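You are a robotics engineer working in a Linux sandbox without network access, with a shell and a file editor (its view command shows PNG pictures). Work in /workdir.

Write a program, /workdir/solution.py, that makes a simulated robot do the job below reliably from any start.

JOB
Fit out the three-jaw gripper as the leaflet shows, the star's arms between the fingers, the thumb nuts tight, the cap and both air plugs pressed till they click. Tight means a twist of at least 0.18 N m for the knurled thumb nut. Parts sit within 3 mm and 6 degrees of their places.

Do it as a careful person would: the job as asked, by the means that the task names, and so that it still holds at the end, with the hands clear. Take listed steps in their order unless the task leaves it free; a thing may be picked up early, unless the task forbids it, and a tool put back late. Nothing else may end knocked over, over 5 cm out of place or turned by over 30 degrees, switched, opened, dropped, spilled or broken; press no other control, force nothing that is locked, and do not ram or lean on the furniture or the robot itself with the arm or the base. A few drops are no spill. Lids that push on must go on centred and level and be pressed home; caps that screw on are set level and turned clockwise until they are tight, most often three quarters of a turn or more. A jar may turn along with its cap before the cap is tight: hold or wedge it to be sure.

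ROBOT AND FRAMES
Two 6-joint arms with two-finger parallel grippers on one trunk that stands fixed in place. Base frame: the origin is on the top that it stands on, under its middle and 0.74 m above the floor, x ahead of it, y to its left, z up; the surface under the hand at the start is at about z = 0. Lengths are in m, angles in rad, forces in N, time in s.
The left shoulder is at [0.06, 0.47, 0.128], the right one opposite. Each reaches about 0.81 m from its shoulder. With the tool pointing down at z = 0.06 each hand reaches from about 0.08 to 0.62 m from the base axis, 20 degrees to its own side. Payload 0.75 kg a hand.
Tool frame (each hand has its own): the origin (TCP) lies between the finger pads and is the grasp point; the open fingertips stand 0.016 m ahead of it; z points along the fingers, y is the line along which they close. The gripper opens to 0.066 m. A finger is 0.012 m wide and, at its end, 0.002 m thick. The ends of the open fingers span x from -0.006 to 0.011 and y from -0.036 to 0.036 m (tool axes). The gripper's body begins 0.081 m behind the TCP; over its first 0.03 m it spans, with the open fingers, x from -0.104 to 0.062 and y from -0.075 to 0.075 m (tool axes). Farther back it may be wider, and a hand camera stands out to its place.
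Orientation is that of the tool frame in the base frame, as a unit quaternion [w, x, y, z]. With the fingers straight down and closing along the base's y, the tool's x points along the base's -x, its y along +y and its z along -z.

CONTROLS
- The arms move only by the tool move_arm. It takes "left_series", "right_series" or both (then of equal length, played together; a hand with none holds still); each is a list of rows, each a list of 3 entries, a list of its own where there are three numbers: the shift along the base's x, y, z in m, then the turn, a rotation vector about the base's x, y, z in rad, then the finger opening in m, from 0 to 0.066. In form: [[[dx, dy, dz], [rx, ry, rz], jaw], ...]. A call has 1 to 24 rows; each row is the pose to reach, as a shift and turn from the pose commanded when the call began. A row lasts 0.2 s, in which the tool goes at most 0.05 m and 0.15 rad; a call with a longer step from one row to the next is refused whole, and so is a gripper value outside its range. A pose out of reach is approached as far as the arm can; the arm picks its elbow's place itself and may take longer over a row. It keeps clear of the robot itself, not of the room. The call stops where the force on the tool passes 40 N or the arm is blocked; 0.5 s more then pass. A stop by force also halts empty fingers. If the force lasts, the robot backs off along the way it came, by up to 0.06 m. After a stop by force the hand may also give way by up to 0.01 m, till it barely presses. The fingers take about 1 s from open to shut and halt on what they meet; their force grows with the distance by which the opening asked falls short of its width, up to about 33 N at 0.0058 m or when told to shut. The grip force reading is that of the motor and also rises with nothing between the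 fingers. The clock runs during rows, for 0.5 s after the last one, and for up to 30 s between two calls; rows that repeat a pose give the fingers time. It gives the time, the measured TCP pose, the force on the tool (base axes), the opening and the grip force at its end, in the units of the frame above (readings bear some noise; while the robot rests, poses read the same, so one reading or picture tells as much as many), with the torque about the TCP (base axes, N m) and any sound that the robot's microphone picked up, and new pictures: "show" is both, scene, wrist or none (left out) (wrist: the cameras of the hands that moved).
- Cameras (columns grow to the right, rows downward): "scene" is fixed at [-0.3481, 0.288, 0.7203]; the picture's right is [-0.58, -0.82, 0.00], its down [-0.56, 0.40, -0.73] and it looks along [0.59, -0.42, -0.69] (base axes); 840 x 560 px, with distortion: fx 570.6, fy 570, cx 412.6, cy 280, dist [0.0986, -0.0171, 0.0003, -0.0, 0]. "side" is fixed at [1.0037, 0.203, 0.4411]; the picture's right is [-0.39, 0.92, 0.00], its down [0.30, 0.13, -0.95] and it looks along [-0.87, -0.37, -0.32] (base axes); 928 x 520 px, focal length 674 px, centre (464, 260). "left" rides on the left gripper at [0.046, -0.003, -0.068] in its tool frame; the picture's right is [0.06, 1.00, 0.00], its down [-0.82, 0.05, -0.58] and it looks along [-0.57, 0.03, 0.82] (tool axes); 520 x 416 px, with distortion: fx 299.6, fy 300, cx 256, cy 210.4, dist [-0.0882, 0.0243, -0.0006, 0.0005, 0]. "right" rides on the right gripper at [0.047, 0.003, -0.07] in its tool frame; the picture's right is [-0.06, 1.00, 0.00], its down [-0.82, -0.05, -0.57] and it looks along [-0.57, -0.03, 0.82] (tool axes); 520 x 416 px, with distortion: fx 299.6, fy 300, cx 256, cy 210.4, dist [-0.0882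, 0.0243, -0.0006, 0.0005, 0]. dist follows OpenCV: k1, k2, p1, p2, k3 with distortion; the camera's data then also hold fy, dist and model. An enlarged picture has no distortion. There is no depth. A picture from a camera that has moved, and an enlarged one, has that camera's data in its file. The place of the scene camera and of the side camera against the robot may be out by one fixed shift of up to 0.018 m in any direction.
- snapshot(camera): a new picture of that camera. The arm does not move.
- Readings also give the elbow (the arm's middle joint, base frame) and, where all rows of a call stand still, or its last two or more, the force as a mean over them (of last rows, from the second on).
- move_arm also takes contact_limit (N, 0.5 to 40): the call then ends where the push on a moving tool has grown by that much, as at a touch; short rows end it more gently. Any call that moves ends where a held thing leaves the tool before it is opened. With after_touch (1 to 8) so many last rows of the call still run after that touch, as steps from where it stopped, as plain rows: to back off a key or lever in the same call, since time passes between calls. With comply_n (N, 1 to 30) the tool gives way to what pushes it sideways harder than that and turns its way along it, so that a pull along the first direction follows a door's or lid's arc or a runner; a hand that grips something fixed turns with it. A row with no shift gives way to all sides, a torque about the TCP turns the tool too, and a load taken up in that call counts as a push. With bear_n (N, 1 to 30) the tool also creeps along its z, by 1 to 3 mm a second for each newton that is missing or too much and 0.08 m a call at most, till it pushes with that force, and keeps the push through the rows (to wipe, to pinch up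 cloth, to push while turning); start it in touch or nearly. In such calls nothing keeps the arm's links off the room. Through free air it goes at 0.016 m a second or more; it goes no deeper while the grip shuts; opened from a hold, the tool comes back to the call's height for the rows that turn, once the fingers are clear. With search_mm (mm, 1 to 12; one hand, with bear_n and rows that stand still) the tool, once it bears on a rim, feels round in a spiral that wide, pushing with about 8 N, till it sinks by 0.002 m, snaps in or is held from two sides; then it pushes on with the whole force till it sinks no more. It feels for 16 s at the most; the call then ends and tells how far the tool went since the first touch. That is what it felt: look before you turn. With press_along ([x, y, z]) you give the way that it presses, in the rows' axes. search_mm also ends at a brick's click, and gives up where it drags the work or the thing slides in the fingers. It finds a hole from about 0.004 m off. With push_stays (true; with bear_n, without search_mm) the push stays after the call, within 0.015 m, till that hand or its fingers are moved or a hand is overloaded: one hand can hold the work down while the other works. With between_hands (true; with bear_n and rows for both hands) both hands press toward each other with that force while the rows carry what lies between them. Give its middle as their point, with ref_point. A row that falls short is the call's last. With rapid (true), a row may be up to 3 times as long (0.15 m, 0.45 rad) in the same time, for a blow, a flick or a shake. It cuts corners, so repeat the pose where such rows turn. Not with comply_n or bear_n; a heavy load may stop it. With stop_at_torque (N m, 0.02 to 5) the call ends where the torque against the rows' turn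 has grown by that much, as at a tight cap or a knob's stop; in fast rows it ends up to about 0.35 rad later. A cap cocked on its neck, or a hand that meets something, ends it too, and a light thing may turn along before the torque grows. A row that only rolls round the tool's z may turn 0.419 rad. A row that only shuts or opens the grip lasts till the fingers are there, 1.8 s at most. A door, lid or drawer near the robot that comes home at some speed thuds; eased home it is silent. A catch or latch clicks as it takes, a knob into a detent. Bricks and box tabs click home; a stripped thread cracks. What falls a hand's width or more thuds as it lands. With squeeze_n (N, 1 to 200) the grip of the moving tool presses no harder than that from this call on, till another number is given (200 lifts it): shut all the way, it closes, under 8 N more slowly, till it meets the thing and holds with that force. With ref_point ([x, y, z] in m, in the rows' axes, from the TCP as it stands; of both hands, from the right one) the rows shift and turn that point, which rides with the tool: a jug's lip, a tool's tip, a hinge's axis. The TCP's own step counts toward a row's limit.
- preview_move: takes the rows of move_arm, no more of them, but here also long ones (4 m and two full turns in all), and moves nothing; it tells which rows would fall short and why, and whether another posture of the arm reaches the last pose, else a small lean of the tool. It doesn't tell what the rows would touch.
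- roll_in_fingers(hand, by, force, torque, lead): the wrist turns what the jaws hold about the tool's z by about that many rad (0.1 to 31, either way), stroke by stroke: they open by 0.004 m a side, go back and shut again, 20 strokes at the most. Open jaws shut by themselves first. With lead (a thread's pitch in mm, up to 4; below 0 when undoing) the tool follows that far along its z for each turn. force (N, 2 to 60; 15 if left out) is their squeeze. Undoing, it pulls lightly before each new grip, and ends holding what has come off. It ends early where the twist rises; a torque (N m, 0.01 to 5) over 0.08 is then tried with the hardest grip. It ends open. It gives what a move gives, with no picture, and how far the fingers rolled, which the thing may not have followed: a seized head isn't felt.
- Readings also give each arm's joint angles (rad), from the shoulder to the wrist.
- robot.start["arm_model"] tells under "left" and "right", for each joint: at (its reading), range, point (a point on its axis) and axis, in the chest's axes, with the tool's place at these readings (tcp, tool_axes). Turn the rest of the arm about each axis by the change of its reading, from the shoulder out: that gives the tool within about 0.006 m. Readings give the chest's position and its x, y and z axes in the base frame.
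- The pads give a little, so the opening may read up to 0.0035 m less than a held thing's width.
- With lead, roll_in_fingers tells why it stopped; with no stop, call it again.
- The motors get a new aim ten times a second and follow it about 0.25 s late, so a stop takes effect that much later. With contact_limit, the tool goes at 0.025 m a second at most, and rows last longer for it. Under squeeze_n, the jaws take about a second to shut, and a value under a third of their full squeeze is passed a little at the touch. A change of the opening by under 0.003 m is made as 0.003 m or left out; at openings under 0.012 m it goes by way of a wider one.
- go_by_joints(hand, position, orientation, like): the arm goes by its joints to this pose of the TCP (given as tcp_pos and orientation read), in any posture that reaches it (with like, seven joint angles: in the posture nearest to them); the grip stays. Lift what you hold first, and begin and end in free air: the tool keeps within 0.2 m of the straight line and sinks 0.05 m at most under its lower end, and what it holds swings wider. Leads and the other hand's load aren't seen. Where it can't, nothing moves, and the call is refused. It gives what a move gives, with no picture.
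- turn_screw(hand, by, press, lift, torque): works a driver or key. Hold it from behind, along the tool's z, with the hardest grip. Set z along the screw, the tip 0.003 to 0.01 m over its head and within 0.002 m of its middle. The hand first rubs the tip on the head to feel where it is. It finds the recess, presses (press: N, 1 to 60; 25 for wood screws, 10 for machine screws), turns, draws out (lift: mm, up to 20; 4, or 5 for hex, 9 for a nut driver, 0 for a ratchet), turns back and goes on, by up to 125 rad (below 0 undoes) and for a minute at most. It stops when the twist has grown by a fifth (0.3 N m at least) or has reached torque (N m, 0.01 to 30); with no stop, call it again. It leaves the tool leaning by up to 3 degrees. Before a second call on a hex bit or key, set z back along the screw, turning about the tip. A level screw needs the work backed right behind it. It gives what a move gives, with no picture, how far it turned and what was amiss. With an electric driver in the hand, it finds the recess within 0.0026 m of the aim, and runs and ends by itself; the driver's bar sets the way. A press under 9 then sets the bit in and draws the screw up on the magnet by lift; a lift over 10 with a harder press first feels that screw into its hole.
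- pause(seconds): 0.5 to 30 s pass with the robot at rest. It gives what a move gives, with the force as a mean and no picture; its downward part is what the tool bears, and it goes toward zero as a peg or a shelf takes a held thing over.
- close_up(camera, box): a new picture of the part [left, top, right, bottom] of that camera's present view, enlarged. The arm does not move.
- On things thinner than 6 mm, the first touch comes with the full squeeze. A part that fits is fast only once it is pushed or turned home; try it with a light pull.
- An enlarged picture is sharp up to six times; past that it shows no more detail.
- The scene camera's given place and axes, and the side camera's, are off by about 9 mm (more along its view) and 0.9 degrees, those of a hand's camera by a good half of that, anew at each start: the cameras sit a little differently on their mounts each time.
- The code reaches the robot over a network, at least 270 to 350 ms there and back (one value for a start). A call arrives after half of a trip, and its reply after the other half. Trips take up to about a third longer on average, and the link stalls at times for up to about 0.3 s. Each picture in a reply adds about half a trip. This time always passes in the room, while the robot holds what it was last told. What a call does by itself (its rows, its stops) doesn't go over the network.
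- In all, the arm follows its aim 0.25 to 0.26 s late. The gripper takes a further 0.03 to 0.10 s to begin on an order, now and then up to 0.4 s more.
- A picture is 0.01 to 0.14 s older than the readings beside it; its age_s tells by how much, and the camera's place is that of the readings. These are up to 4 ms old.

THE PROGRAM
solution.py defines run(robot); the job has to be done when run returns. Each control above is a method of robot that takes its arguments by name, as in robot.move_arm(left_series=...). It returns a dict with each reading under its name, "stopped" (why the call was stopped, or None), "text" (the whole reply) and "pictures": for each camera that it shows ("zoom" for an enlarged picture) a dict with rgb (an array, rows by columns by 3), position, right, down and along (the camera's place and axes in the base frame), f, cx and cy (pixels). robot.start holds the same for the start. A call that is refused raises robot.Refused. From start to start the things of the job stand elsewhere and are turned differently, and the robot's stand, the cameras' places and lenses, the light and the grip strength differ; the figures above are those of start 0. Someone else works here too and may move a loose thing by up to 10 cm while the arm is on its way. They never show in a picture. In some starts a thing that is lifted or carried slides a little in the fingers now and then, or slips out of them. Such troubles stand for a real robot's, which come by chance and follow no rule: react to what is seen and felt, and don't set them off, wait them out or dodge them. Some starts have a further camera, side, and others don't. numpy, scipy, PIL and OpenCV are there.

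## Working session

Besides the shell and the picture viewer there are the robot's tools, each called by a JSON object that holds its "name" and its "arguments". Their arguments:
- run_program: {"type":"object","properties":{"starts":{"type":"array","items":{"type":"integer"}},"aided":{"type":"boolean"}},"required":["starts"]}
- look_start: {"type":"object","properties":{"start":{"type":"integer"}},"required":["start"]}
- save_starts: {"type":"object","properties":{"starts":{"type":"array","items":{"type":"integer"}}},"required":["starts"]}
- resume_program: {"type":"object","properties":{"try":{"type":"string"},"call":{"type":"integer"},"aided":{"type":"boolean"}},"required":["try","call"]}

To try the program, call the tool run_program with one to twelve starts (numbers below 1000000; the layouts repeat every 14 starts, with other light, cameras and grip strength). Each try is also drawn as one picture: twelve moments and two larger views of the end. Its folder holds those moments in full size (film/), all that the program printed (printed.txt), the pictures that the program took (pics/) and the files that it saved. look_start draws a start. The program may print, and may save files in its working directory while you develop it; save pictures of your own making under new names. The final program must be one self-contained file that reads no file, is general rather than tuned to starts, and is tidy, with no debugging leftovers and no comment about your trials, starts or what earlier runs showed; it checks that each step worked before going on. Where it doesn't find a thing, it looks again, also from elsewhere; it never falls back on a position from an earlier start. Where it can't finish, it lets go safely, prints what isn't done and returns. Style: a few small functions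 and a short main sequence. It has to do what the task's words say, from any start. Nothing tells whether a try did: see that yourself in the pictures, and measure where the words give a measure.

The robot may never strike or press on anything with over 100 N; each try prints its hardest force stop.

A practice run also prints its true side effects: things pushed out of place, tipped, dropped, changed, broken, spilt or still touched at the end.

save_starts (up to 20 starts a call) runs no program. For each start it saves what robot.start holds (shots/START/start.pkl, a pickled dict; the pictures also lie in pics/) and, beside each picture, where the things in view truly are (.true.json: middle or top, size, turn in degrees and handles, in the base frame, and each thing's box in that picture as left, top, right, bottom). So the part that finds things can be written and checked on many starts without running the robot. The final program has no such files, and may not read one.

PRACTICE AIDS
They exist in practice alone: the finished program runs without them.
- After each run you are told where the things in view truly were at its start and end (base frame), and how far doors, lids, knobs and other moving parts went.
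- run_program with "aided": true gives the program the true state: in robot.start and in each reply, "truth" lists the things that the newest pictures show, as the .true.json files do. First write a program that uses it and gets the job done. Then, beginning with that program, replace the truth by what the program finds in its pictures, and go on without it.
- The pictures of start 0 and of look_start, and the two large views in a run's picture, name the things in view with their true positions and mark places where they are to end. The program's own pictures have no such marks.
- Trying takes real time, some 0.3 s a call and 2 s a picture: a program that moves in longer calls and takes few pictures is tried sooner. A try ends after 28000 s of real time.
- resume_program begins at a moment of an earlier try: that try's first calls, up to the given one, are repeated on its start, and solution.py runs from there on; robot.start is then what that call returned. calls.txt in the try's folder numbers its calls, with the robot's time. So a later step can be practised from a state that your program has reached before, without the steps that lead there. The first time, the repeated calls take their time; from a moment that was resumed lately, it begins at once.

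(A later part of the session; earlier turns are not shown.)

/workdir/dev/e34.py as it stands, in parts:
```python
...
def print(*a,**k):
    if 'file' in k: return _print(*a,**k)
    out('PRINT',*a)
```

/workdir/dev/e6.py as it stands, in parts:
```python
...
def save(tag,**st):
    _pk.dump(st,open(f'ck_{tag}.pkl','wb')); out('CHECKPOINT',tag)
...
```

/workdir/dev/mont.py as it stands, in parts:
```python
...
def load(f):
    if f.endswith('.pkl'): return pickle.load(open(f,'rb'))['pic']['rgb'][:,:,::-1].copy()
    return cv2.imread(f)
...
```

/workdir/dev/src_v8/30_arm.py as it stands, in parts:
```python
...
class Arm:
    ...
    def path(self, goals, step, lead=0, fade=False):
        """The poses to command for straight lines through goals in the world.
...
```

{"name": "run_program", "arguments": {"starts": [200,201,202,203,204,205,206,207,208,209,210,211]}}

```text
start 200: the program ran to its end; ended at 1635 s after 873 calls; force stops 0; side effects: none; picture: runs/035_start200/film.png
truly, at the start (base frame, m): green spring middle [0.327, 0.326, 0.013], turned -147.0 degrees; pusher star middle [0.101, -0.13, 0.006], turned 66.0 degrees; gripper finger middle [0.278, -0.057, 0.015], turned -160.0 degrees; gripper finger middle [0.221, -0.121, 0.015], turned 54.0 degrees; gripper finger middle [0.273, -0.265, 0.015], turned -169.0 degrees; red cap middle [0.306, 0.23, 0.019], turned -170.0 degrees; knurled thumb nut middle [0.261, 0.166, 0.027], turned -170.0 degrees; knurled thumb nut middle [0.251, 0.22, 0.027], turned -170.0 degrees; knurled thumb nut middle [0.242, 0.275, 0.027], turned -170.0 degrees; blue air plug middle [0.018, 0.261, 0.027], turned 166.0 degrees; blue air plug middle [0.03, 0.309, 0.027], turned 166.0 degrees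; parts board middle [0.279, 0.225, 0.01], turned 100.0 degrees
truly, at the end (base frame, m): green spring middle [0.135, 0.04, 0.092], turned 61.0 degrees; pusher star middle [0.144, 0.04, 0.107], turned 91.0 degrees; gripper finger middle [0.08, 0.04, 0.106], turned 180.0 degrees; gripper finger middle [0.163, 0.088, 0.106], turned 60.0 degrees; gripper finger middle [0.163, -0.008, 0.106], turned -60.0 degrees; red cap middle [0.135, 0.04, 0.121], turned 165.0 degrees; knurled thumb nut middle [0.17, 0.1, 0.118], turned 130.0 degrees; knurled thumb nut middle [0.066, 0.04, 0.118], turned 115.0 degrees; knurled thumb nut middle [0.17, -0.02, 0.118], turned 138.0 degrees; blue air plug middle [0.211, 0.06, 0.076], turned -89.0 degrees; blue air plug middle [0.211, 0.02, 0.076], turned -84.0 degrees; parts board middle [0.277, 0.227, 0.01], turned 100.0 degrees; plug holder middle [0.024, 0.287, 0.013], turned 76.0 degrees
Trying again: the fingers did not close well on the finger.

start 201: the program ran to its end; ended at 1579 s after 840 calls; force stops 0; side effects: none; picture: runs/035_start201/film.png
truly, at the start (base frame, m): green spring middle [0.016, 0.219, 0.009], turned 91.0 degrees; pusher star middle [0.1, -0.196, 0.006], turned 135.0 degrees; gripper finger middle [0.208, -0.084, 0.015], turned 159.0 degrees; gripper finger middle [0.288, -0.175, 0.015], turned 152.0 degrees; gripper finger middle [0.257, -0.293, 0.015], turned -74.0 degrees; red cap middle [0.353, 0.181, 0.019], turned -147.0 degrees; knurled thumb nut middle [0.335, 0.104, 0.027], turned -147.0 degrees; knurled thumb nut middle [0.306, 0.15, 0.027], turned -147.0 degrees; knurled thumb nut middle [0.276, 0.196, 0.027], turned -147.0 degrees; blue air plug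 middle [0.132, 0.28, 0.027], turned 145.0 degrees; blue air plug middle [0.161, 0.32, 0.027], turned 145.0 degrees; plug holder middle [0.146, 0.3, 0.013], turned 55.0 degrees; parts board middle [0.329, 0.165, 0.01], turned 123.0 degrees
truly, at the end (base frame, m): green spring middle [0.185, 0.041, 0.092], turned 90.0 degrees; pusher star middle [0.194, 0.04, 0.107], turned 90.0 degrees; gripper finger middle [0.213, -0.008, 0.106], turned -60.0 degrees; gripper finger middle [0.213, 0.088, 0.106], turned 60.0 degrees; gripper finger middle [0.129, 0.04, 0.106], turned -180.0 degrees; red cap middle [0.185, 0.04, 0.121], turned -125.0 degrees; knurled thumb nut middle [0.116, 0.04, 0.118], turned -160.0 degrees; knurled thumb nut middle [0.22, -0.02, 0.118], turned 90.0 degrees; knurled thumb nut middle [0.22, 0.1, 0.118], turned 128.0 degrees; blue air plug middle [0.261, 0.02, 0.076], turned -139.0 degrees; blue air plug middle [0.261, 0.06, 0.076], turned -171.0 degrees; plug holder middle [0.147, 0.301, 0.013], turned 55.0 degrees; parts board middle [0.327, 0.169, 0.01], turned 123.0 degrees

start 202: the program ran to its end; ended at 1603 s after 851 calls; force stops 0; side effects: none; picture: runs/035_start202/film.png
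truly, at the start (base frame, m): green spring middle [0.054, 0.13, 0.009], turned 72.0 degrees; pusher star middle [-0.001, -0.152, 0.006], turned 92.0 degrees; gripper finger middle [0.206, -0.155, 0.015], turned -179.0 degrees; gripper finger middle [0.237, -0.209, 0.015], turned -162.0 degrees; gripper finger middle [0.22, -0.312, 0.015], turned 162.0 degrees; red cap middle [0.325, 0.132, 0.019], turned -156.0 degrees; knurled thumb nut middle [0.287, 0.034, 0.027], turned -47.0 degrees; knurled thumb nut middle [0.274, 0.109, 0.027], turned -156.0 degrees; knurled thumb nut middle [0.251, 0.159, 0.027], turned -156.0 degrees; blue air plug middle [0.144, 0.238, 0.027], turned 173.0 degrees; blue air plug middle [0.151, 0.288, 0.027], turned 173.0 degrees; parts board middle [0.299, 0.121, 0.01], turned 114.0 degrees; plug holder middle [0.147, 0.263, 0.013], turned 83.0 degrees
truly, at the end (base frame, m): green spring middle [0.135, -0.008, 0.092], turned 26.0 degrees; pusher star middle [0.144, -0.01, 0.107], turned 89.0 degrees; gripper finger middle [0.163, -0.058, 0.106], turned -60.0 degrees; gripper finger middle [0.079, -0.01, 0.106], turned -180.0 degrees; gripper finger middle [0.163, 0.038, 0.106], turned 60.0 degrees; red cap middle [0.135, -0.01, 0.121], turned 128.0 degrees; knurled thumb nut middle [0.169, -0.07, 0.118], turned -53.0 degrees; knurled thumb nut middle [0.066, -0.01, 0.118], turned 117.0 degrees; knurled thumb nut middle [0.17, 0.05, 0.118], turned 137.0 degrees; blue air plug middle [0.211, -0.03, 0.076], turned -122.0 degrees; blue air plug middle [0.211, 0.01, 0.076], turned -108.0 degrees; plug holder middle [0.147, 0.264, 0.013], turned 83.0 degrees; parts board middle [0.299, 0.121, 0.01], turned 114.0 degrees

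start 203: the program ran to its end; ended at 1558 s after 784 calls; force stops 0; side effects: none; picture: runs/035_start203/film.png
truly, at the start (base frame, m): green spring middle [0.341, 0.294, 0.009], turned 7.0 degrees; pusher star middle [0.011, -0.196, 0.006], turned 101.0 degrees; gripper finger middle [0.188, -0.199, 0.015], turned 180.0 degrees; gripper finger middle [0.19, -0.156, 0.015], turned -177.0 degrees; gripper finger middle [0.284, -0.316, 0.015], turned -160.0 degrees; red cap middle [0.317, 0.206, 0.019], turned -170.0 degrees; knurled thumb nut middle [0.272, 0.142, 0.027], turned -170.0 degrees; knurled thumb nut middle [0.265, 0.185, 0.027], turned 53.0 degrees; knurled thumb nut middle [0.252, 0.25, 0.027], turned -170.0 degrees; blue air plug middle [0.145, 0.157, 0.027], turned -170.0 degrees; blue air plug middle [0.136, 0.206, 0.027], turned -170.0 degrees; parts board middle [0.29, 0.201, 0.01], turned 100.0 degrees; plug holder middle [0.141, 0.181, 0.013], turned 100.0 degrees
truly, at the end (base frame, m): green spring middle [0.135, -0.008, 0.092], turned -124.0 degrees; pusher star middle [0.144, -0.01, 0.107], turned 90.0 degrees; gripper finger middle [0.163, 0.038, 0.106], turned 60.0 degrees; gripper finger middle [0.163, -0.058, 0.106], turned -60.0 degrees; gripper finger middle [0.079, -0.01, 0.106], turned -180.0 degrees; red cap middle [0.135, -0.01, 0.121], turned 165.0 degrees; knurled thumb nut middle [0.169, -0.07, 0.118], turned 126.0 degrees; knurled thumb nut middle [0.066, -0.01, 0.118], turned 53.0 degrees; knurled thumb nut middle [0.17, 0.05, 0.118], turned -172.0 degrees; blue air plug middle [0.211, 0.01, 0.077], turned -135.0 degrees; blue air plug middle [0.211, -0.03, 0.076], turned -90.0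 degrees; parts board middle [0.289, 0.201, 0.01], turned 101.0 degrees; plug holder middle [0.14, 0.182, 0.013], turned 100.0 degrees

start 204: the program ran to its end; ended at 1621 s after 842 calls; force stops 0; side effects: none; picture: runs/035_start204/film.png
truly, at the start (base frame, m): green spring middle [0.061, -0.117, 0.009], turned 140.0 degrees; pusher star middle [0.032, -0.212, 0.006], turned 126.0 degrees; gripper finger middle [0.252, -0.138, 0.015], turned -35.0 degrees; gripper finger middle [0.233, -0.238, 0.015], turned -144.0 degrees; gripper finger middle [0.183, -0.336, 0.015], turned -129.0 degrees; red cap middle [0.296, 0.163, 0.019], turned 159.0 degrees; knurled thumb nut middle [0.224, 0.131, 0.027], turned 159.0 degrees; knurled thumb nut middle [0.244, 0.183, 0.027], turned 159.0 degrees; knurled thumb nut middle [0.263, 0.234, 0.027], turned 159.0 degrees; blue air plug middle [0.085, 0.126, 0.027], turned 151.0 degrees; blue air plug middle [0.109, 0.17, 0.027], turned 151.0 degrees; parts board middle [0.27, 0.173, 0.01], turned 69.0 degrees; plug holder middle [0.097, 0.148, 0.013], turned 61.0 degrees
truly, at the end (base frame, m): pusher star middle [0.144, -0.01, 0.107], turned 91.0 degrees; gripper finger middle [0.163, -0.058, 0.106], turned -60.0 degrees; gripper finger middle [0.163, 0.038, 0.106], turned 60.0 degrees; gripper finger middle [0.08, -0.01, 0.106], turned 179.0 degrees; red cap middle [0.135, -0.01, 0.121], turned 104.0 degrees; knurled thumb nut middle [0.17, 0.05, 0.118], turned 124.0 degrees; knurled thumb nut middle [0.066, -0.01, 0.118], turned 166.0 degrees; knurled thumb nut middle [0.169, -0.07, 0.118], turned 96.0 degrees; blue air plug middle [0.211, -0.03, 0.076], turned -164.0 degrees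; blue air plug middle [0.211, 0.01, 0.076], turned -120.0 degrees; parts board middle [0.269, 0.173, 0.01], turned 69.0 degrees; plug holder middle [0.097, 0.148, 0.013], turned 60.0 degrees
Trying again: the finger is no longer there.

start 205: the program ran to its end; ended at 1678 s after 893 calls; force stops 0; side effects: none; picture: runs/035_start205/film.png
truly, at the start (base frame, m): green spring middle [0.004, 0.124, 0.009], turned -96.0 degrees; pusher star middle [0.112, -0.282, 0.006], turned -13.0 degrees; gripper finger middle [0.278, -0.108, 0.015], turned -150.0 degrees; gripper finger middle [0.231, -0.246, 0.015], turned -148.0 degrees; gripper finger middle [0.263, -0.176, 0.015], turned 160.0 degrees; red cap middle [0.285, 0.174, 0.019], turned -153.0 degrees; knurled thumb nut middle [0.26, 0.1, 0.027], turned -153.0 degrees; knurled thumb nut middle [0.235, 0.149, 0.027], turned -153.0 degrees; knurled thumb nut middle [0.193, 0.207, 0.027], turned -39.0 degrees; blue air plug middle [0.035, 0.182, 0.027], turned -174.0 degrees; blue air plug middle [0.03, 0.231, 0.027], turned -174.0 degrees; parts board middle [0.26, 0.162, 0.01], turned 117.0 degrees; plug holder middle [0.032, 0.206, 0.013], turned 96.0 degrees
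truly, at the end (base frame, m): green spring middle [0.135, -0.01, 0.092], turned -140.0 degrees; pusher star middle [0.131, -0.017, 0.107], turned -29.0 degrees; gripper finger middle [0.163, -0.058, 0.106], turned -60.0 degrees; gripper finger middle [0.079, -0.01, 0.106], turned -180.0 degrees; gripper finger middle [0.163, 0.038, 0.106], turned 60.0 degrees; red cap middle [0.135, -0.01, 0.121], turned -178.0 degrees; knurled thumb nut middle [0.17, -0.07, 0.118], turned 170.0 degrees; knurled thumb nut middle [0.066, -0.01, 0.118], turned -155.0 degrees; knurled thumb nut middle [0.169, 0.05, 0.118], turned -107.0 degrees; blue air plug middle [0.211, -0.03, 0.076], turned -83.0 degrees; blue air plug middle [0.211, 0.01, 0.076], turned -80.0 degrees; parts board middle [0.26, 0.161, 0.01], turned 117.0 degrees; plug holder middle [0.032, 0.206, 0.013], turned 96.0 degrees

start 206: the program ran to its end; ended at 1807 s after 979 calls; force stops 0; side effects: none; picture: runs/035_start206/film.png
truly, at the start (base frame, m): green spring middle [-0.003, 0.105, 0.009], turned -102.0 degrees; pusher star middle [0.014, -0.301, 0.006], turned -24.0 degrees; gripper finger middle [0.21, -0.186, 0.015], turned -155.0 degrees; gripper finger middle [0.158, -0.276, 0.015], turned -180.0 degrees; gripper finger middle [0.247, -0.359, 0.015], turned -132.0 degrees; red cap middle [0.204, 0.129, 0.019], turned -176.0 degrees; knurled thumb nut middle [0.152, 0.071, 0.027], turned -176.0 degrees; knurled thumb nut middle [0.13, 0.131, 0.027], turned 160.0 degrees; knurled thumb nut middle [0.145, 0.18, 0.027], turned -176.0 degrees; blue air plug middle [0.067, 0.132, 0.027], turned 171.0 degrees; blue air plug middle [0.074, 0.181, 0.027], turned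 171.0 degrees; parts board middle [0.176, 0.127, 0.01], turned 94.0 degrees; plug holder middle [0.07, 0.157, 0.013], turned 81.0 degrees
truly, at the end (base frame, m): green spring middle [0.135, -0.059, 0.092], turned -119.0 degrees; pusher star middle [0.131, -0.068, 0.107], turned -30.0 degrees; gripper finger middle [0.163, -0.108, 0.106], turned -60.0 degrees; gripper finger middle [0.162, -0.012, 0.106], turned 60.0 degrees; gripper finger middle [0.079, -0.06, 0.106], turned 180.0 degrees; red cap middle [0.135, -0.06, 0.121], turned -116.0 degrees; knurled thumb nut middle [0.066, -0.06, 0.118], turned 154.0 degrees; knurled thumb nut middle [0.17, 0.0, 0.118], turned 114.0 degrees; knurled thumb nut middle [0.169, -0.12, 0.118], turned 147.0 degrees; blue air plug middle [0.211, -0.04, 0.076], turned -100.0 degrees; blue air plug middle [0.211, -0.08, 0.076], turned -155.0 degrees; parts board middle [0.175, 0.128, 0.01], turned 94.0 degrees; plug holder middle [0.07, 0.158, 0.013], turned 81.0 degrees

start 207: the program ran to its end; ended at 1580 s after 785 calls; force stops 0; side effects: none; picture: runs/035_start207/film.png
truly, at the start (base frame, m): green spring middle [0.219, 0.246, 0.021], turned -16.0 degrees; pusher star middle [0.027, -0.221, 0.006], turned 108.0 degrees; gripper finger middle [0.251, -0.156, 0.015], turned 161.0 degrees; gripper finger middle [0.297, -0.22, 0.015], turned -152.0 degrees; gripper finger middle [0.214, -0.301, 0.015], turned -179.0 degrees; red cap middle [0.21, 0.196, 0.019], turned -170.0 degrees; knurled thumb nut middle [0.165, 0.132, 0.027], turned -170.0 degrees; knurled thumb nut middle [0.155, 0.186, 0.027], turned -170.0 degrees; knurled thumb nut middle [0.145, 0.24, 0.027], turned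 -170.0 degrees; blue air plug middle [0.005, 0.163, 0.027], turned -178.0 degrees; blue air plug middle [0.003, 0.213, 0.027], turned -178.0 degrees; parts board middle [0.183, 0.191, 0.01], turned 100.0 degrees; plug holder middle [0.004, 0.188, 0.013], turned 92.0 degrees
truly, at the end (base frame, m): green spring middle [0.135, -0.011, 0.092], turned -56.0 degrees; pusher star middle [0.144, -0.01, 0.107], turned 90.0 degrees; gripper finger middle [0.163, 0.038, 0.106], turned 60.0 degrees; gripper finger middle [0.079, -0.01, 0.106], turned 180.0 degrees; gripper finger middle [0.163, -0.058, 0.106], turned -60.0 degrees; red cap middle [0.135, -0.01, 0.121], turned 177.0 degrees; knurled thumb nut middle [0.17, -0.07, 0.118], turned 159.0 degrees; knurled thumb nut middle [0.066, -0.01, 0.118], turned 175.0 degrees; knurled thumb nut middle [0.17, 0.05, 0.118], turned 123.0 degrees; blue air plug middle [0.211, -0.03, 0.076], turned -87.0 degrees; blue air plug middle [0.211, 0.01, 0.076], turned -68.0 degrees; parts board middle [0.183, 0.191, 0.01], turned 100.0 degrees; plug holder middle [0.004, 0.188, 0.013], turned 92.0 degrees
Trying again: the fingers did not close well on the finger.

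start 208: the program ran to its end; ended at 1514 s after 811 calls; force stops 0; side effects: none; picture: runs/035_start208/film.png
truly, at the start (base frame, m): green spring middle [0.268, 0.126, 0.009], turned 30.0 degrees; pusher star middle [0.078, -0.2, 0.006], turned 5.0 degrees; gripper finger middle [0.254, -0.153, 0.015], turned -150.0 degrees; gripper finger middle [0.1, -0.094, 0.015], turned 167.0 degrees; gripper finger middle [0.171, -0.261, 0.015], turned -68.0 degrees; red cap middle [0.326, 0.275, 0.019], turned -169.0 degrees; knurled thumb nut middle [0.281, 0.21, 0.027], turned -169.0 degrees; knurled thumb nut middle [0.271, 0.264, 0.027], turned -169.0 degrees; knurled thumb nut middle [0.27, 0.329, 0.027], turned -5.0 degrees; blue air plug middle [0.167, 0.218, 0.027], turned 169.0 degrees; blue air plug middle [0.177, 0.267, 0.027], turned 169.0 degrees; parts board middle [0.298, 0.269, 0.01], turned 101.0 degrees; plug holder middle [0.172, 0.242, 0.013], turned 79.0 degrees
truly, at the end (base frame, m): green spring middle [0.135, 0.041, 0.092], turned -11.0 degrees; pusher star middle [0.131, 0.032, 0.107], turned -29.0 degrees; gripper finger middle [0.079, 0.04, 0.106], turned 180.0 degrees; gripper finger middle [0.163, -0.008, 0.106], turned -60.0 degrees; gripper finger middle [0.163, 0.088, 0.106], turned 59.0 degrees; red cap middle [0.135, 0.04, 0.121], turned 135.0 degrees; knurled thumb nut middle [0.066, 0.04, 0.118], turned 116.0 degrees; knurled thumb nut middle [0.17, 0.1, 0.118], turned 123.0 degrees; knurled thumb nut middle [0.17, -0.02, 0.118], turned -71.0 degrees; blue air plug middle [0.211, 0.06, 0.076], turned -140.0 degrees; blue air plug middle [0.211, 0.02, 0.076], turned -117.0 degrees; parts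 board middle [0.298, 0.269, 0.01], turned 101.0 degrees; plug holder middle [0.171, 0.241, 0.013], turned 79.0 degrees

start 209: the program ran to its end; ended at 1510 s after 750 calls; force stops 0; side effects: none; picture: runs/035_start209/film.png
truly, at the start (base frame, m): green spring middle [0.254, 0.206, 0.009], turned 92.0 degrees; pusher star middle [0.157, -0.19, 0.006], turned 140.0 degrees; gripper finger middle [0.287, -0.145, 0.015], turned 57.0 degrees; gripper finger middle [0.265, -0.213, 0.015], turned 175.0 degrees; gripper finger middle [0.283, -0.269, 0.015], turned -167.0 degrees; red cap middle [0.201, 0.22, 0.019], turned -97.0 degrees; knurled thumb nut middle [0.124, 0.153, 0.027], turned 177.0 degrees; knurled thumb nut middle [0.126, 0.208, 0.027], turned 177.0 degrees; knurled thumb nut middle [0.148, 0.263, 0.027], turned 141.0 degrees; blue air plug middle [0.007, 0.155, 0.027], turned 170.0 degrees; blue air plug middle [0.016, 0.204, 0.027], turned 170.0 degrees; parts board middle [0.154, 0.207, 0.01], turned 87.0 degrees; plug holder middle [0.011, 0.18, 0.013], turned 80.0 degrees
truly, at the end (base frame, m): green spring middle [0.134, -0.009, 0.092], turned 8.0 degrees; pusher star middle [0.144, -0.01, 0.107], turned 91.0 degrees; gripper finger middle [0.163, 0.038, 0.106], turned 59.0 degrees; gripper finger middle [0.079, -0.01, 0.106], turned -180.0 degrees; gripper finger middle [0.163, -0.058, 0.106], turned -60.0 degrees; red cap middle [0.135, -0.01, 0.121], turned -107.0 degrees; knurled thumb nut middle [0.066, -0.01, 0.118], turned 156.0 degrees; knurled thumb nut middle [0.17, 0.05, 0.118], turned 85.0 degrees; knurled thumb nut middle [0.17, -0.07, 0.118], turned 106.0 degrees; blue air plug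 middle [0.211, 0.01, 0.076], turned -55.0 degrees; blue air plug middle [0.211, -0.03, 0.076], turned -99.0 degrees; parts board middle [0.154, 0.207, 0.01], turned 87.0 degrees; plug holder middle [0.011, 0.181, 0.013], turned 80.0 degrees

start 210: the program ran to its end; ended at 1663 s after 909 calls; force stops 0; side effects: none; picture: runs/035_start210/film.png
truly, at the start (base frame, m): green spring middle [0.323, -0.043, 0.009], turned 29.0 degrees; pusher star middle [-0.08, -0.138, 0.006], turned 93.0 degrees; gripper finger middle [0.239, -0.225, 0.015], turned 115.0 degrees; gripper finger middle [0.067, -0.192, 0.015], turned 172.0 degrees; gripper finger middle [0.015, -0.294, 0.015], turned 179.0 degrees; red cap middle [0.405, 0.039, 0.019], turned 114.0 degrees; knurled thumb nut middle [0.332, 0.067, 0.027], turned 114.0 degrees; knurled thumb nut middle [0.382, 0.09, 0.027], turned 114.0 degrees; knurled thumb nut middle [0.432, 0.113, 0.027], turned 114.0 degrees; blue air plug middle [0.095, 0.187, 0.027], turned 136.0 degrees; blue air plug middle [0.129, 0.223, 0.027], turned 136.0 degrees; parts board middle [0.394, 0.065, 0.01], turned 24.0 degrees; plug holder middle [0.112, 0.205, 0.013], turned 46.0 degrees; leaflet middle [-0.122, 0.173, 0.133], turned 44.0 degrees
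truly, at the end (base frame, m): green spring middle [0.16, -0.034, 0.092], turned 110.0 degrees; pusher star middle [0.165, -0.038, 0.107], turned 44.0 degrees; gripper finger middle [0.213, -0.018, 0.106], turned 15.0 degrees; gripper finger middle [0.12, 0.007, 0.106], turned 136.0 degrees; gripper finger middle [0.144, -0.086, 0.106], turned -105.0 degrees; red cap middle [0.159, -0.032, 0.121], turned 14.0 degrees; knurled thumb nut middle [0.226, -0.014, 0.118], turned 52.0 degrees; knurled thumb nut middle [0.11, 0.017, 0.118], turned 2.0 degrees; knurled thumb nut middle [0.141, -0.098, 0.118], turned 67.0 degrees; blue air plug middle [0.227, -0.071, 0.076], turned -113.0 degrees; blue air plug middle [0.199, -0.1, 0.076], turned -149.0 degrees; plug holder middle [0.111, 0.206, 0.013], turned 46.0 degrees; parts board middle [0.391, 0.066, 0.01], turned 23.0 degrees

start 211: the program ran to its end; ended at 1841 s after 928 calls; force stops 0; side effects: none; picture: runs/035_start211/film.png
truly, at the start (base frame, m): green spring middle [0.26, 0.273, 0.009], turned 1.0 degrees; pusher star middle [-0.094, -0.088, 0.006], turned 104.0 degrees; gripper finger middle [0.218, -0.185, 0.015], turned 139.0 degrees; gripper finger middle [0.06, -0.207, 0.015], turned -30.0 degrees; gripper finger middle [0.114, -0.306, 0.015], turned 169.0 degrees; red cap middle [0.426, -0.002, 0.019], turned 32.0 degrees; knurled thumb nut middle [0.347, 0.05, 0.027], turned 98.0 degrees; knurled thumb nut middle [0.401, 0.057, 0.027], turned 98.0 degrees; knurled thumb nut middle [0.456, 0.065, 0.027], turned 98.0 degrees; blue air plug middle [0.107, 0.136, 0.027], turned 163.0 degrees; blue air plug middle [0.122, 0.184, 0.027], turned 163.0 degrees;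 parts board middle [0.405, 0.03, 0.01], turned 8.0 degrees; plug holder middle [0.115, 0.16, 0.013], turned 73.0 degrees
truly, at the end (base frame, m): green spring middle [0.159, -0.031, 0.092], turned -26.0 degrees; pusher star middle [0.165, -0.038, 0.107], turned 45.0 degrees; gripper finger middle [0.12, 0.007, 0.106], turned 135.0 degrees; gripper finger middle [0.213, -0.017, 0.106], turned 15.0 degrees; gripper finger middle [0.145, -0.086, 0.106], turned -105.0 degrees; red cap middle [0.159, -0.032, 0.121], turned 113.0 degrees; knurled thumb nut middle [0.226, -0.014, 0.118], turned 38.0 degrees; knurled thumb nut middle [0.11, 0.017, 0.118], turned 31.0 degrees; knurled thumb nut middle [0.141, -0.098, 0.118], turned 44.0 degrees; blue air plug middle [0.199, -0.1, 0.076], turned 100.0 degrees; blue air plug middle [0.227, -0.071, 0.076], turned 124.0 degrees; plug holder middle [0.115, 0.162, 0.013], turned 73.0 degrees; parts board middle [0.405, 0.03, 0.01], turned 7.0 degrees
Trying again: the right arm stopped in row 7 (right hand): the held thing left the tool; the commanded pose is now the measured one.
Trying again: the right arm stopped in row 7 (right hand): the held thing left the tool; the commanded pose is now the measured one.
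```

```bash
cd /workdir; ls runs/035_start203 runs/035_start203/film; for d in runs/035_start*; do echo "$d $(grep -c -i -E 'snap|click' $d/calls.txt)"; done; grep -n -i -E "snap|click" runs/035_start203/calls.txt | cut -c1-250; tail -60 runs/035_start203/calls.txt | cut -c1-220
```

```text
runs/035_start203:
calls.txt
film
film.png
pics
printed.txt
solution.py

runs/035_start203/film:
00_0s.png
01_54s.png
02_105s.png
03_180s.png
04_264s.png
05_371s.png
06_515s.png
07_712s.png
08_929s.png
09_1149s.png
10_1347s.png
11_1558s.png
runs/035_start200 17
runs/035_start201 16
runs/035_start202 24
runs/035_start203 16
runs/035_start204 18
runs/035_start205 16
runs/035_start206 26
runs/035_start207 17
runs/035_start208 16
runs/035_start209 16
runs/035_start210 16
runs/035_start211 40
8:8 25.5 s snapshot
11:11 40.6 s snapshot
13:13 47.0 s snapshot
16:16 55.8 s snapshot
19:19 66.2 s snapshot
25:25 84.2 s snapshot
27:27 91.4 s snapshot
29:29 98.2 s snapshot
32:32 107.3 s snapshot
35:35 118.0 s snapshot
37:37 124.8 s snapshot
46:46 156.1 s snapshot
51:51 173.7 s snapshot
54:54 185.0 s snapshot
62:62 214.1 s snapshot
65:65 223.2 s snapshot
725 1460.9 s move_arm
726 1462.0 s move_arm
727 1463.1 s move_arm
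728 1464.2 s move_arm
729 1465.3 s move_arm
730 1466.4 s move_arm
731 1467.5 s move_arm
732 1468.7 s move_arm
733 1471.3 s move_arm
734 1471.6 s close_up
735 1476.5 s preview_move
736 1476.9 s preview_move
737 1482.8 s move_arm
738 1486.4 s move_arm
739 1486.8 s close_up
740 1492.1 s move_arm
741 1493.6 s move_arm
742 1494.9 s move_arm
743 1495.9 s move_arm
744 1497.0 s move_arm
745 1498.1 s move_arm
746 1499.4 s move_arm
747 1501.6 s move_arm
748 1502.0 s close_up
749 1508.1 s move_arm
750 1510.2 s move_arm
751 1511.5 s move_arm
752 1511.8 s close_up
753 1512.7 s close_up
754 1514.1 s move_arm
755 1515.2 s move_arm
756 1516.2 s move_arm
757 1517.3 s move_arm
758 1518.4 s move_arm
759 1519.5 s move_arm
760 1520.6 s move_arm
761 1521.8 s move_arm
762 1522.9 s move_arm
763 1524.1 s move_arm
764 1525.2 s move_arm
765 1526.3 s move_arm
766 1527.4 s move_arm
767 1528.5 s move_arm
768 1529.5 s move_arm
769 1530.6 s move_arm
770 1531.7 s move_arm
771 1532.7 s move_arm
772 1533.8 s move_arm
773 1534.8 s move_arm
774 1535.9 s move_arm
775 1537.0 s move_arm
776 1538.1 s move_arm
777 1539.2 s move_arm
778 1540.5 s move_arm
779 1542.9 s move_arm
780 1543.3 s close_up
781 1545.0 s move_arm
782 1547.4 s move_arm
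783 1553.1 s move_arm
784 1558.2 s move_arm
```

View /workdir/runs/035_start203/film.png

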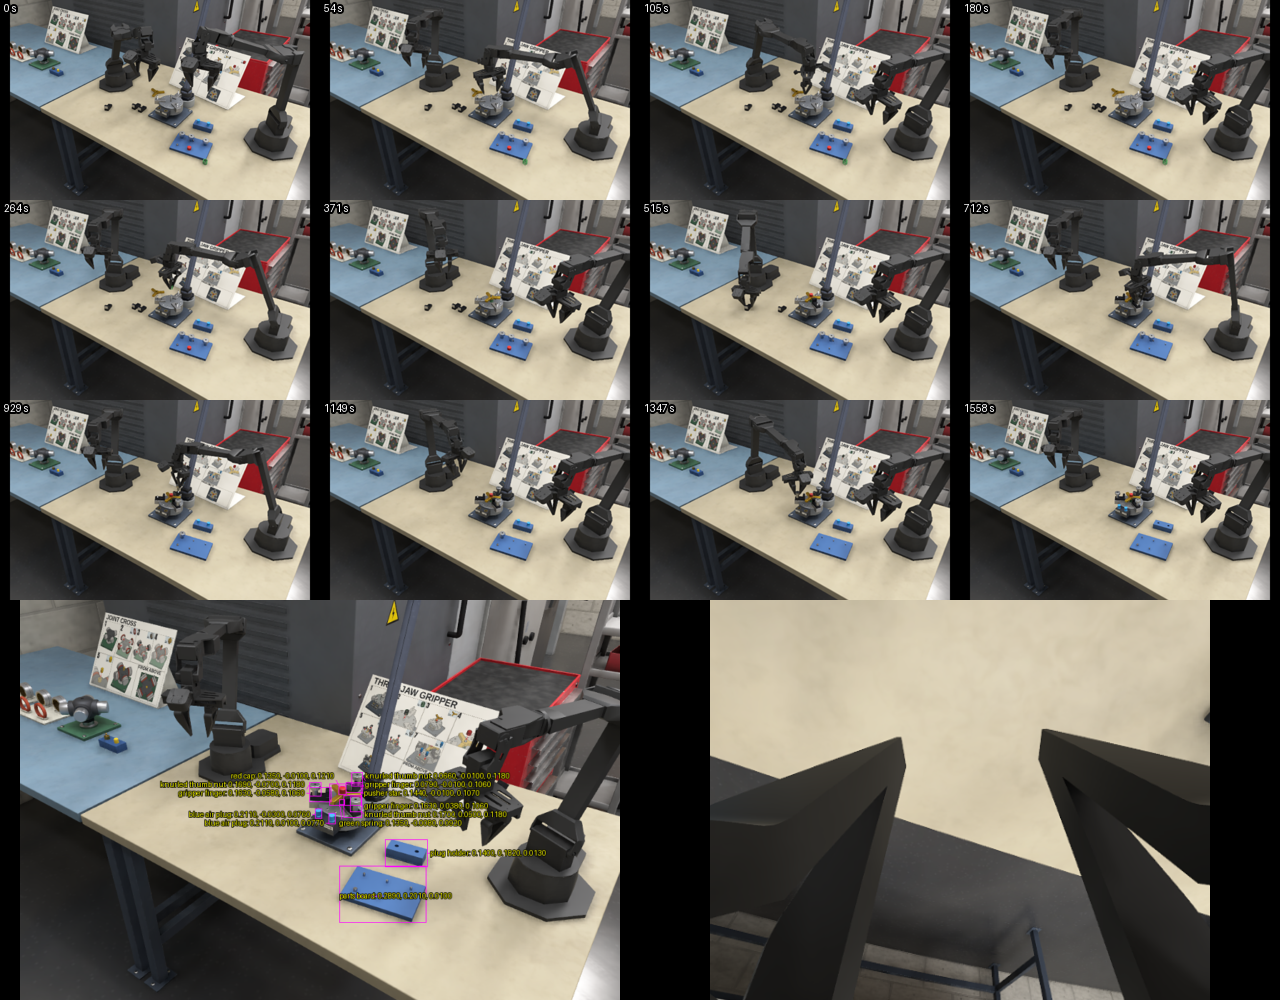

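View /workdir/runs/035_start204/film.png

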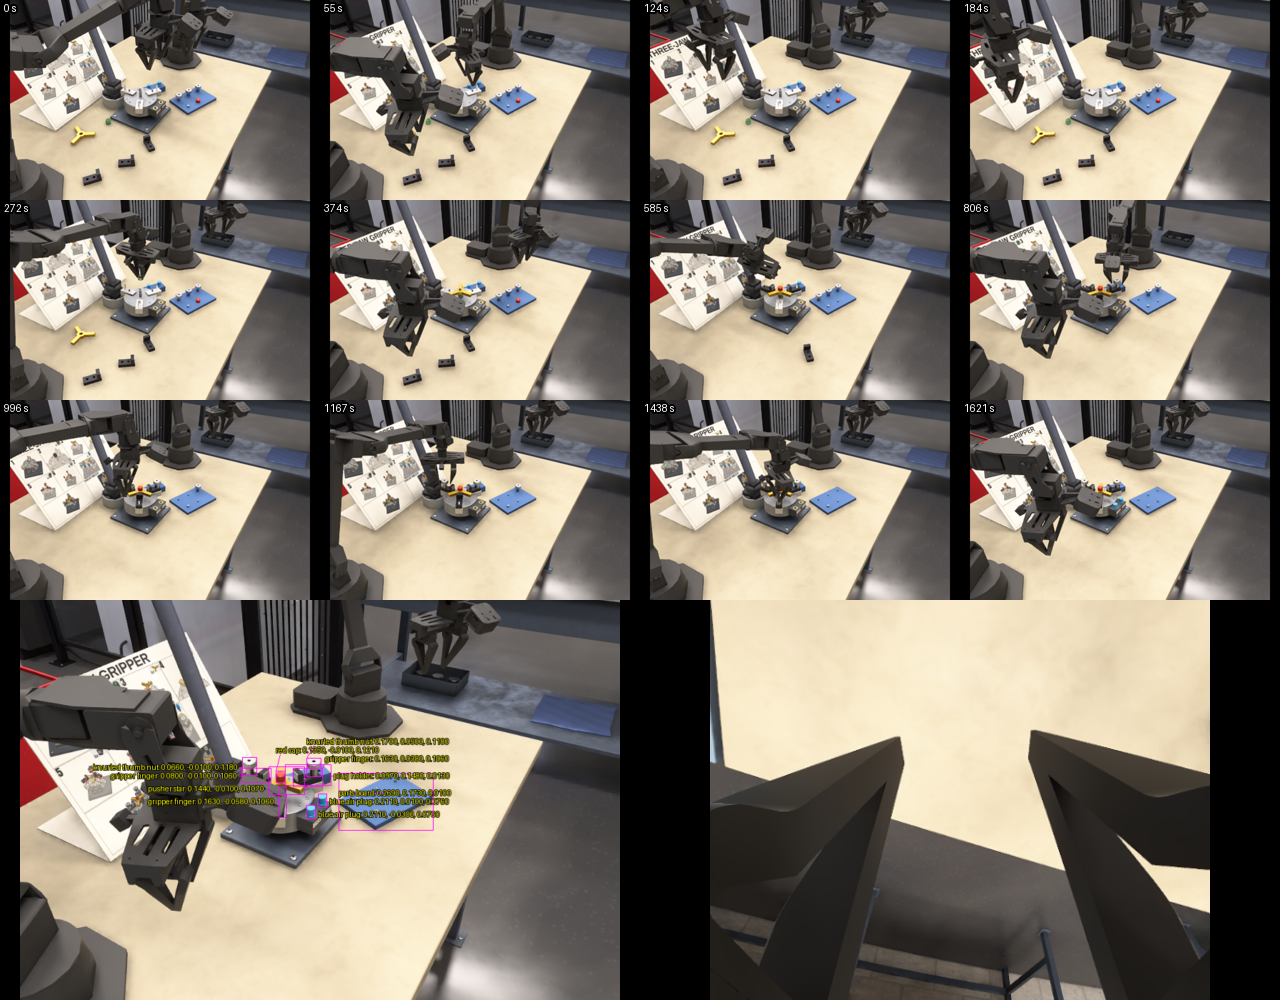

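```bash
cd /workdir; ls runs/035_start203/pics | tail -6; ls runs/035_start204/pics | tail -8; python3 - <<'EOF'
from PIL import Image
import glob
a=Image.open('runs/035_start203/film.png').crop((150,760,530,860)).resize((1330,350),Image.LANCZOS)
f=sorted(glob.glob('runs/035_start203/pics/*.png'))
g=sorted(glob.glob('runs/035_start204/pics/*.png'))
b=Image.open(f[-1]); c=Image.open('runs/035_start204/film/09_1167s.png'); print(b.size,c.size,f[-1])
w,h=c.size
c=c.crop((int(w*.35),int(h*.35),int(w*.6),int(h*.68))).resize((640,560),Image.LANCZOS)
im=Image.new('RGB',(1340,920)); im.paste(a,(0,0)); im.paste(b.resize((690,552)),(0,355)); im.paste(c,(695,355)); im.save('tmp/a.png')
EOF
```

```text
810_zoom.json
810_zoom.png
811_zoom.json
811_zoom.png
838_zoom.json
838_zoom.png
868_zoom.json
868_zoom.png
872_zoom.json
872_zoom.png
873_zoom.json
873_zoom.png
897_zoom.json
897_zoom.png
(520, 417) (640, 400) runs/035_start203/pics/838_zoom.png
```

View /workdir/tmp/a.png

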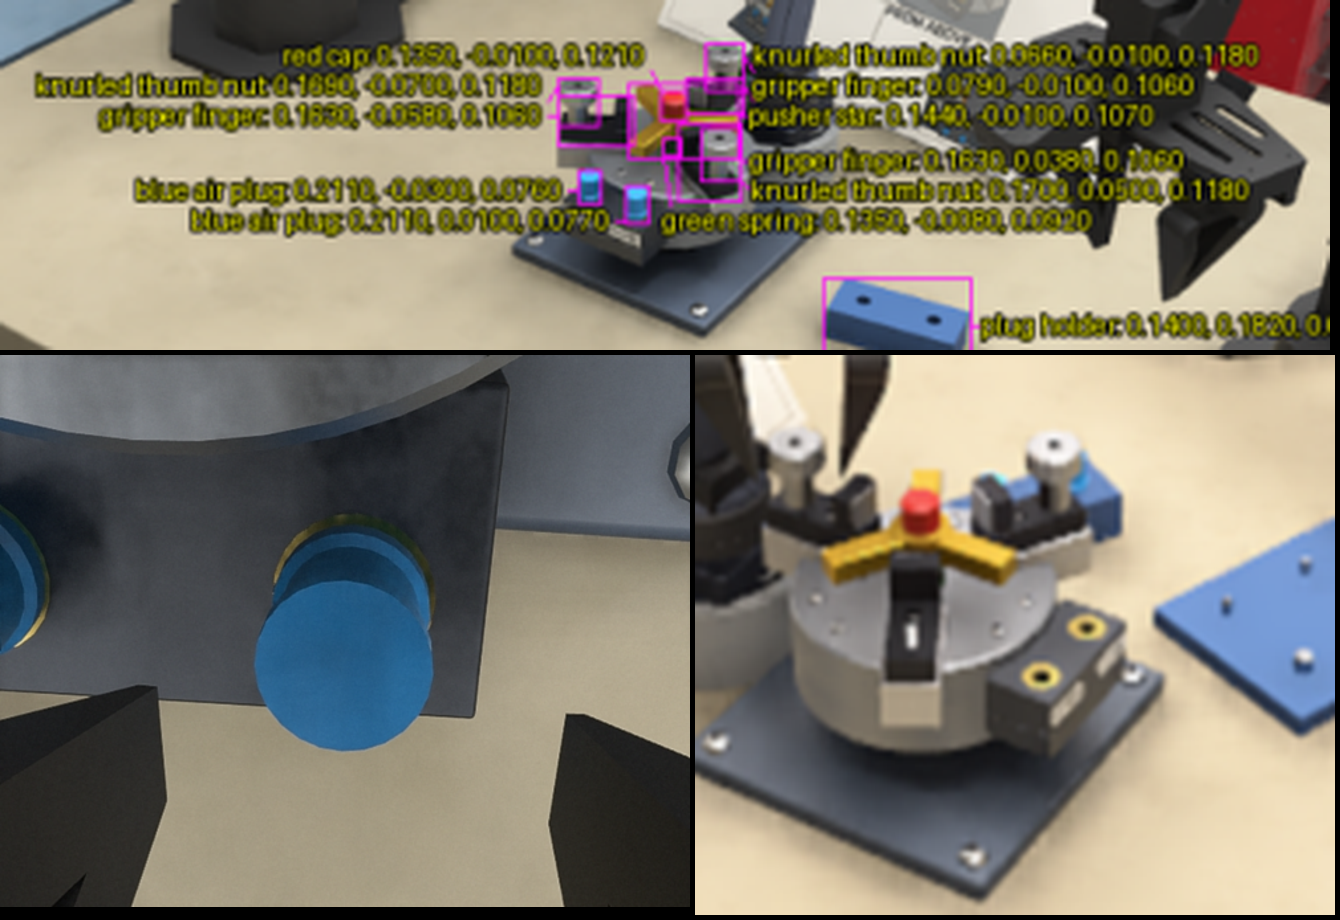

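```bash
cd /workdir; cat runs/*/out.txt | grep -o -i "heard:[^|]*" | sed -E 's/[0-9.]+/N/g' | sort | uniq -c | sort -rn | head; python3 - <<'EOF'
import pickle
f=open('/workdir/runs/034_start76/raw.pkl','rb'); last=None
try:
    while 1:
        r=pickle.load(f)
        t=r[4].get('truth')
        if t: last=t
except EOFError: pass
print([t for t in last if 'plug' in t['name']][:1])
EOF
sed -E 's/ +/ /g' runs/034_start76/out.txt | tail -42 | cut -c1-170
```

```text
    238 heard: snap
      3 heard: thud
      1 heard: pop
[{'name': 'blue air plug', 'centre': [0.211, -0.03, 0.076], 'size': [0.016, 0.016, 0.034], 'yaw': -121.0, 'tilt': 0, 'foot_top_z': [0.059, 0.093]}]
940 . l 24 t1711 [ 80.5 20.1 150.8] [-0.2 -0. ] F [ 1.2 -2.2 3.9] tz0.03 w-72 gap 13.9 
941 . l 1 t1712 [ 79.9 19. 135.1] [ 0.1 -0.3] F [ 1.3 -3.7 3.7] tz0.00 w-72 gap 13.9 
942 inspect 0.42 [ 2.7 1.1 39.4] [-0.5 0.2 -0. ] [-0.2 -1.1 0. ]
943 trim [0.51] [-0.5 0.1 -0.6] [ 0. -0.3 0.1]
944 . l 1 t1715 [ 78. 19.2 129.9] [-0.3 -0.5] F [ 0.5 -3. 4. ] tz0.02 w-71 gap 13.9 
944 at [-0.9 0. 31.7] [ 0.1 -0.7 0. ]
945 . l 1 t1716 [ 78.6 19.6 125. ] [-0.6 -0.3] F [ 1.7 -2.7 4.7] tz0.02 w-71 gap 13.9 
945 at [-0.6 0.5 26.8] [ 0.3 -0.3 -0. ]
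946 . l 1 t1717 [ 78.1 18.6 119.5] [-0.7 -0.7] F [ 0.6 -2.1 4.5] tz0.02 w-71 gap 13.9 
946 at [-1.1 -0.8 21.3] [-0.1 -0.2 -0.1]
947 . l 1 t1718 [ 78.8 19. 117.1] [-0.7 -0.7] F [ 0.7 -3.2 4.3] tz-0.02 w-71 gap 13.9 
947 at [-0.4 -0.3 18.9] [-0.1 -0.2 -0.1]
948 . l 1 t1719 [ 79.5 19.2 113.7] [-1.2 -0.5] F [ 0.4 -2.7 4. ] tz-0.01 w-70 gap 13.9 
948 at [-0.1 -0. 15.6] [ 0. 0.3 -0.2]
949 . l 1 t1720 [ 80. 19.5 111.2] [-1.1 -0.5] F [ 1.1 -2.5 5. ] tz-0.04 w-71 gap 13.9 
949 at [ 0.5 0.2 13. ] [0. 0.2 0.1]
950 . l 1 t1721 [ 80.1 18.9 109.2] [-1.1 -0.6] F [-0.3 -1.7 4.5] tz0.00 w-71 gap 13.9 
950 at [ 0.6 -0.3 11. ] [0. 0.2 0.2]
951 . l 1 t1722 [ 79.8 19.2 105.7] [-1.1 -0.6] F [-1. -1.6 4.3] tz0.01 w-71 gap 13.9 
951 at [ 0.3 -0.1 7.5] [0. 0.2 0.2]
952 . l 1 t1723 [ 79.7 19. 102.5] [-1. -0.6] F [-0.1 -1.4 4.9] tz-0.03 w-71 gap 13.9 
952 at [ 0.3 -0.3 4.3] [0. 0.1 0.1]
953 . l 1 t1724 [79.5 19. 98.5] [-1. -0.6] F [-0.5 -1.3 3.8] tz0.01 w-71 gap 13.9 
953 at [ 0.1 -0.3 0.3] [0. 0.1 0.1]
954 . l 1 t1725 [79.5 18.9 98. ] [-1. -0.6] F [ 1.7 -5.2 14.4] tz-0.04 w-70 gap 13.9 
954 at [ 0.1 -0.4 -0.2] [ 0. 0.1 -0. ]
954 LOWER plug True
955 . l 1 t1726 [79.7 18.9 97.8] [-0.9 -0.8] F [ 0.9 -2.5 17.5] tz-0.07 w-70 gap 13.9 
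956 . l 1 t1727 [79.6 18.9 97.7] [-0.9 -0.9] F [ 0.9 -1.3 19.2] tz-0.05 w-70 gap 13.9 
957 . l 1 t1728 [79.5 18.8 97.7] [-0.8 -1.2] F [ 1.2 0.8 22. ] tz-0.03 w-70 gap 14.3 
958 . l 1 t1730 [79.5 18.9 97.6] [-0.7 -1.4] F [-0.3 1.3 22.3] tz-0.05 w-70 gap 14.3 
959 . l 1 t1731 [79.5 18.9 97.2] [-0.6 -1.6] F [-0.3 2.5 25.7] tz-0.09 w-70 gap 14.3 
960 . l 1 t1732 [79.3 19.4 94.8] [-0.5 -1.7] F [-0.5 1.3 25.1] tz-0.03 w-70 gap 14.3 heard: snap
961 . l 1 t1733 [79.4 19.5 94.9] [-0.6 -1.5] F [-2. 4.5 0.6] tz0.00 w-70 gap 13.9 
962 . l 1 t1734 [79.3 19.8 93.7] [-0.7 -1.1] F [-0.9 1.6 1.9] tz0.02 w-70 gap 32.0 
963 . l 8 t1736 [ 79.4 21. 130.6] [-1.1 0. ] F [-0.4 0.3 -5.9] tz-0.03 w-71 gap 32.0 
964 SIGHT plug 0.54 0.89 [-0. 0.5 -1.1] [ 0.4 -0.3 -0. ]
965 . l 1 t1738 [ 79.8 20.9 133.3] [-0.8 -0.3] F [-0.7 0.4 -4.4] tz0.03 w-71 gap 50.0 
966 . l 8 t1741 [ 79.8 21.1 192.1] [-0.5 -2. ] F [-1.3 1.7 -6.1] tz0.02 w-71 gap 50.0 
967 . l 24 t1747 [107.5 196.7 228.1] [-1.6 -3.5] F [ 5.2 -7.6 3.9] tz-0.01 w-42 gap 50.0 
968 . l 19 t1751 [134.5 375.1 225.2] [-0.9 0.6] F [ 6.5 -4. 3.3] tz0.03 w-1 gap 50.0 
968 END wall 2320 cpu 198
```

```bash
cd /workdir; python3 - <<'EOF'
from PIL import Image, ImageDraw
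import glob,os
g=sorted(glob.glob('runs/035_start204/pics/*zoom.png'),key=lambda s:int(os.path.basename(s).split('_')[0]))
print([os.path.basename(x)[:3] for x in g])
sel=[x for x in g if 95<int(os.path.basename(x).split('_')[0])<260][:16]
im=Image.new('RGB',(4*330,4*264))
for i,x in enumerate(sel):
    p=Image.open(x).resize((330,264)); ImageDraw.Draw(p).text((4,4),os.path.basename(x),fill=(255,0,0)); im.paste(p,(330*(i%4),264*(i//4)))
im.save('tmp/a.png')
EOF
```

```text
['008', '031', '052', '053', '054', '055', '057', '058', '060', '061', '063', '067', '068', '069', '073', '074', '080', '081', '082', '083', '085', '089', '098', '105', '110', '111', '136', '142', '149', '153', '154', '176', '185', '191', '196', '197', '216', '224', '230', '231', '237', '243', '249', '250', '268', '280', '286', '292', '293', '313', '317', '318', '319', '320', '323', '329', '335', '338', '339', '360', '368', '374', '377', '378', '394', '398', '494', '499', '505', '510', '511', '536', '545', '701', '707', '713', '717', '718', '736', '743', '814', '822', '828', '833', '834', '856', '861', '868', '872', '873', '897']
```

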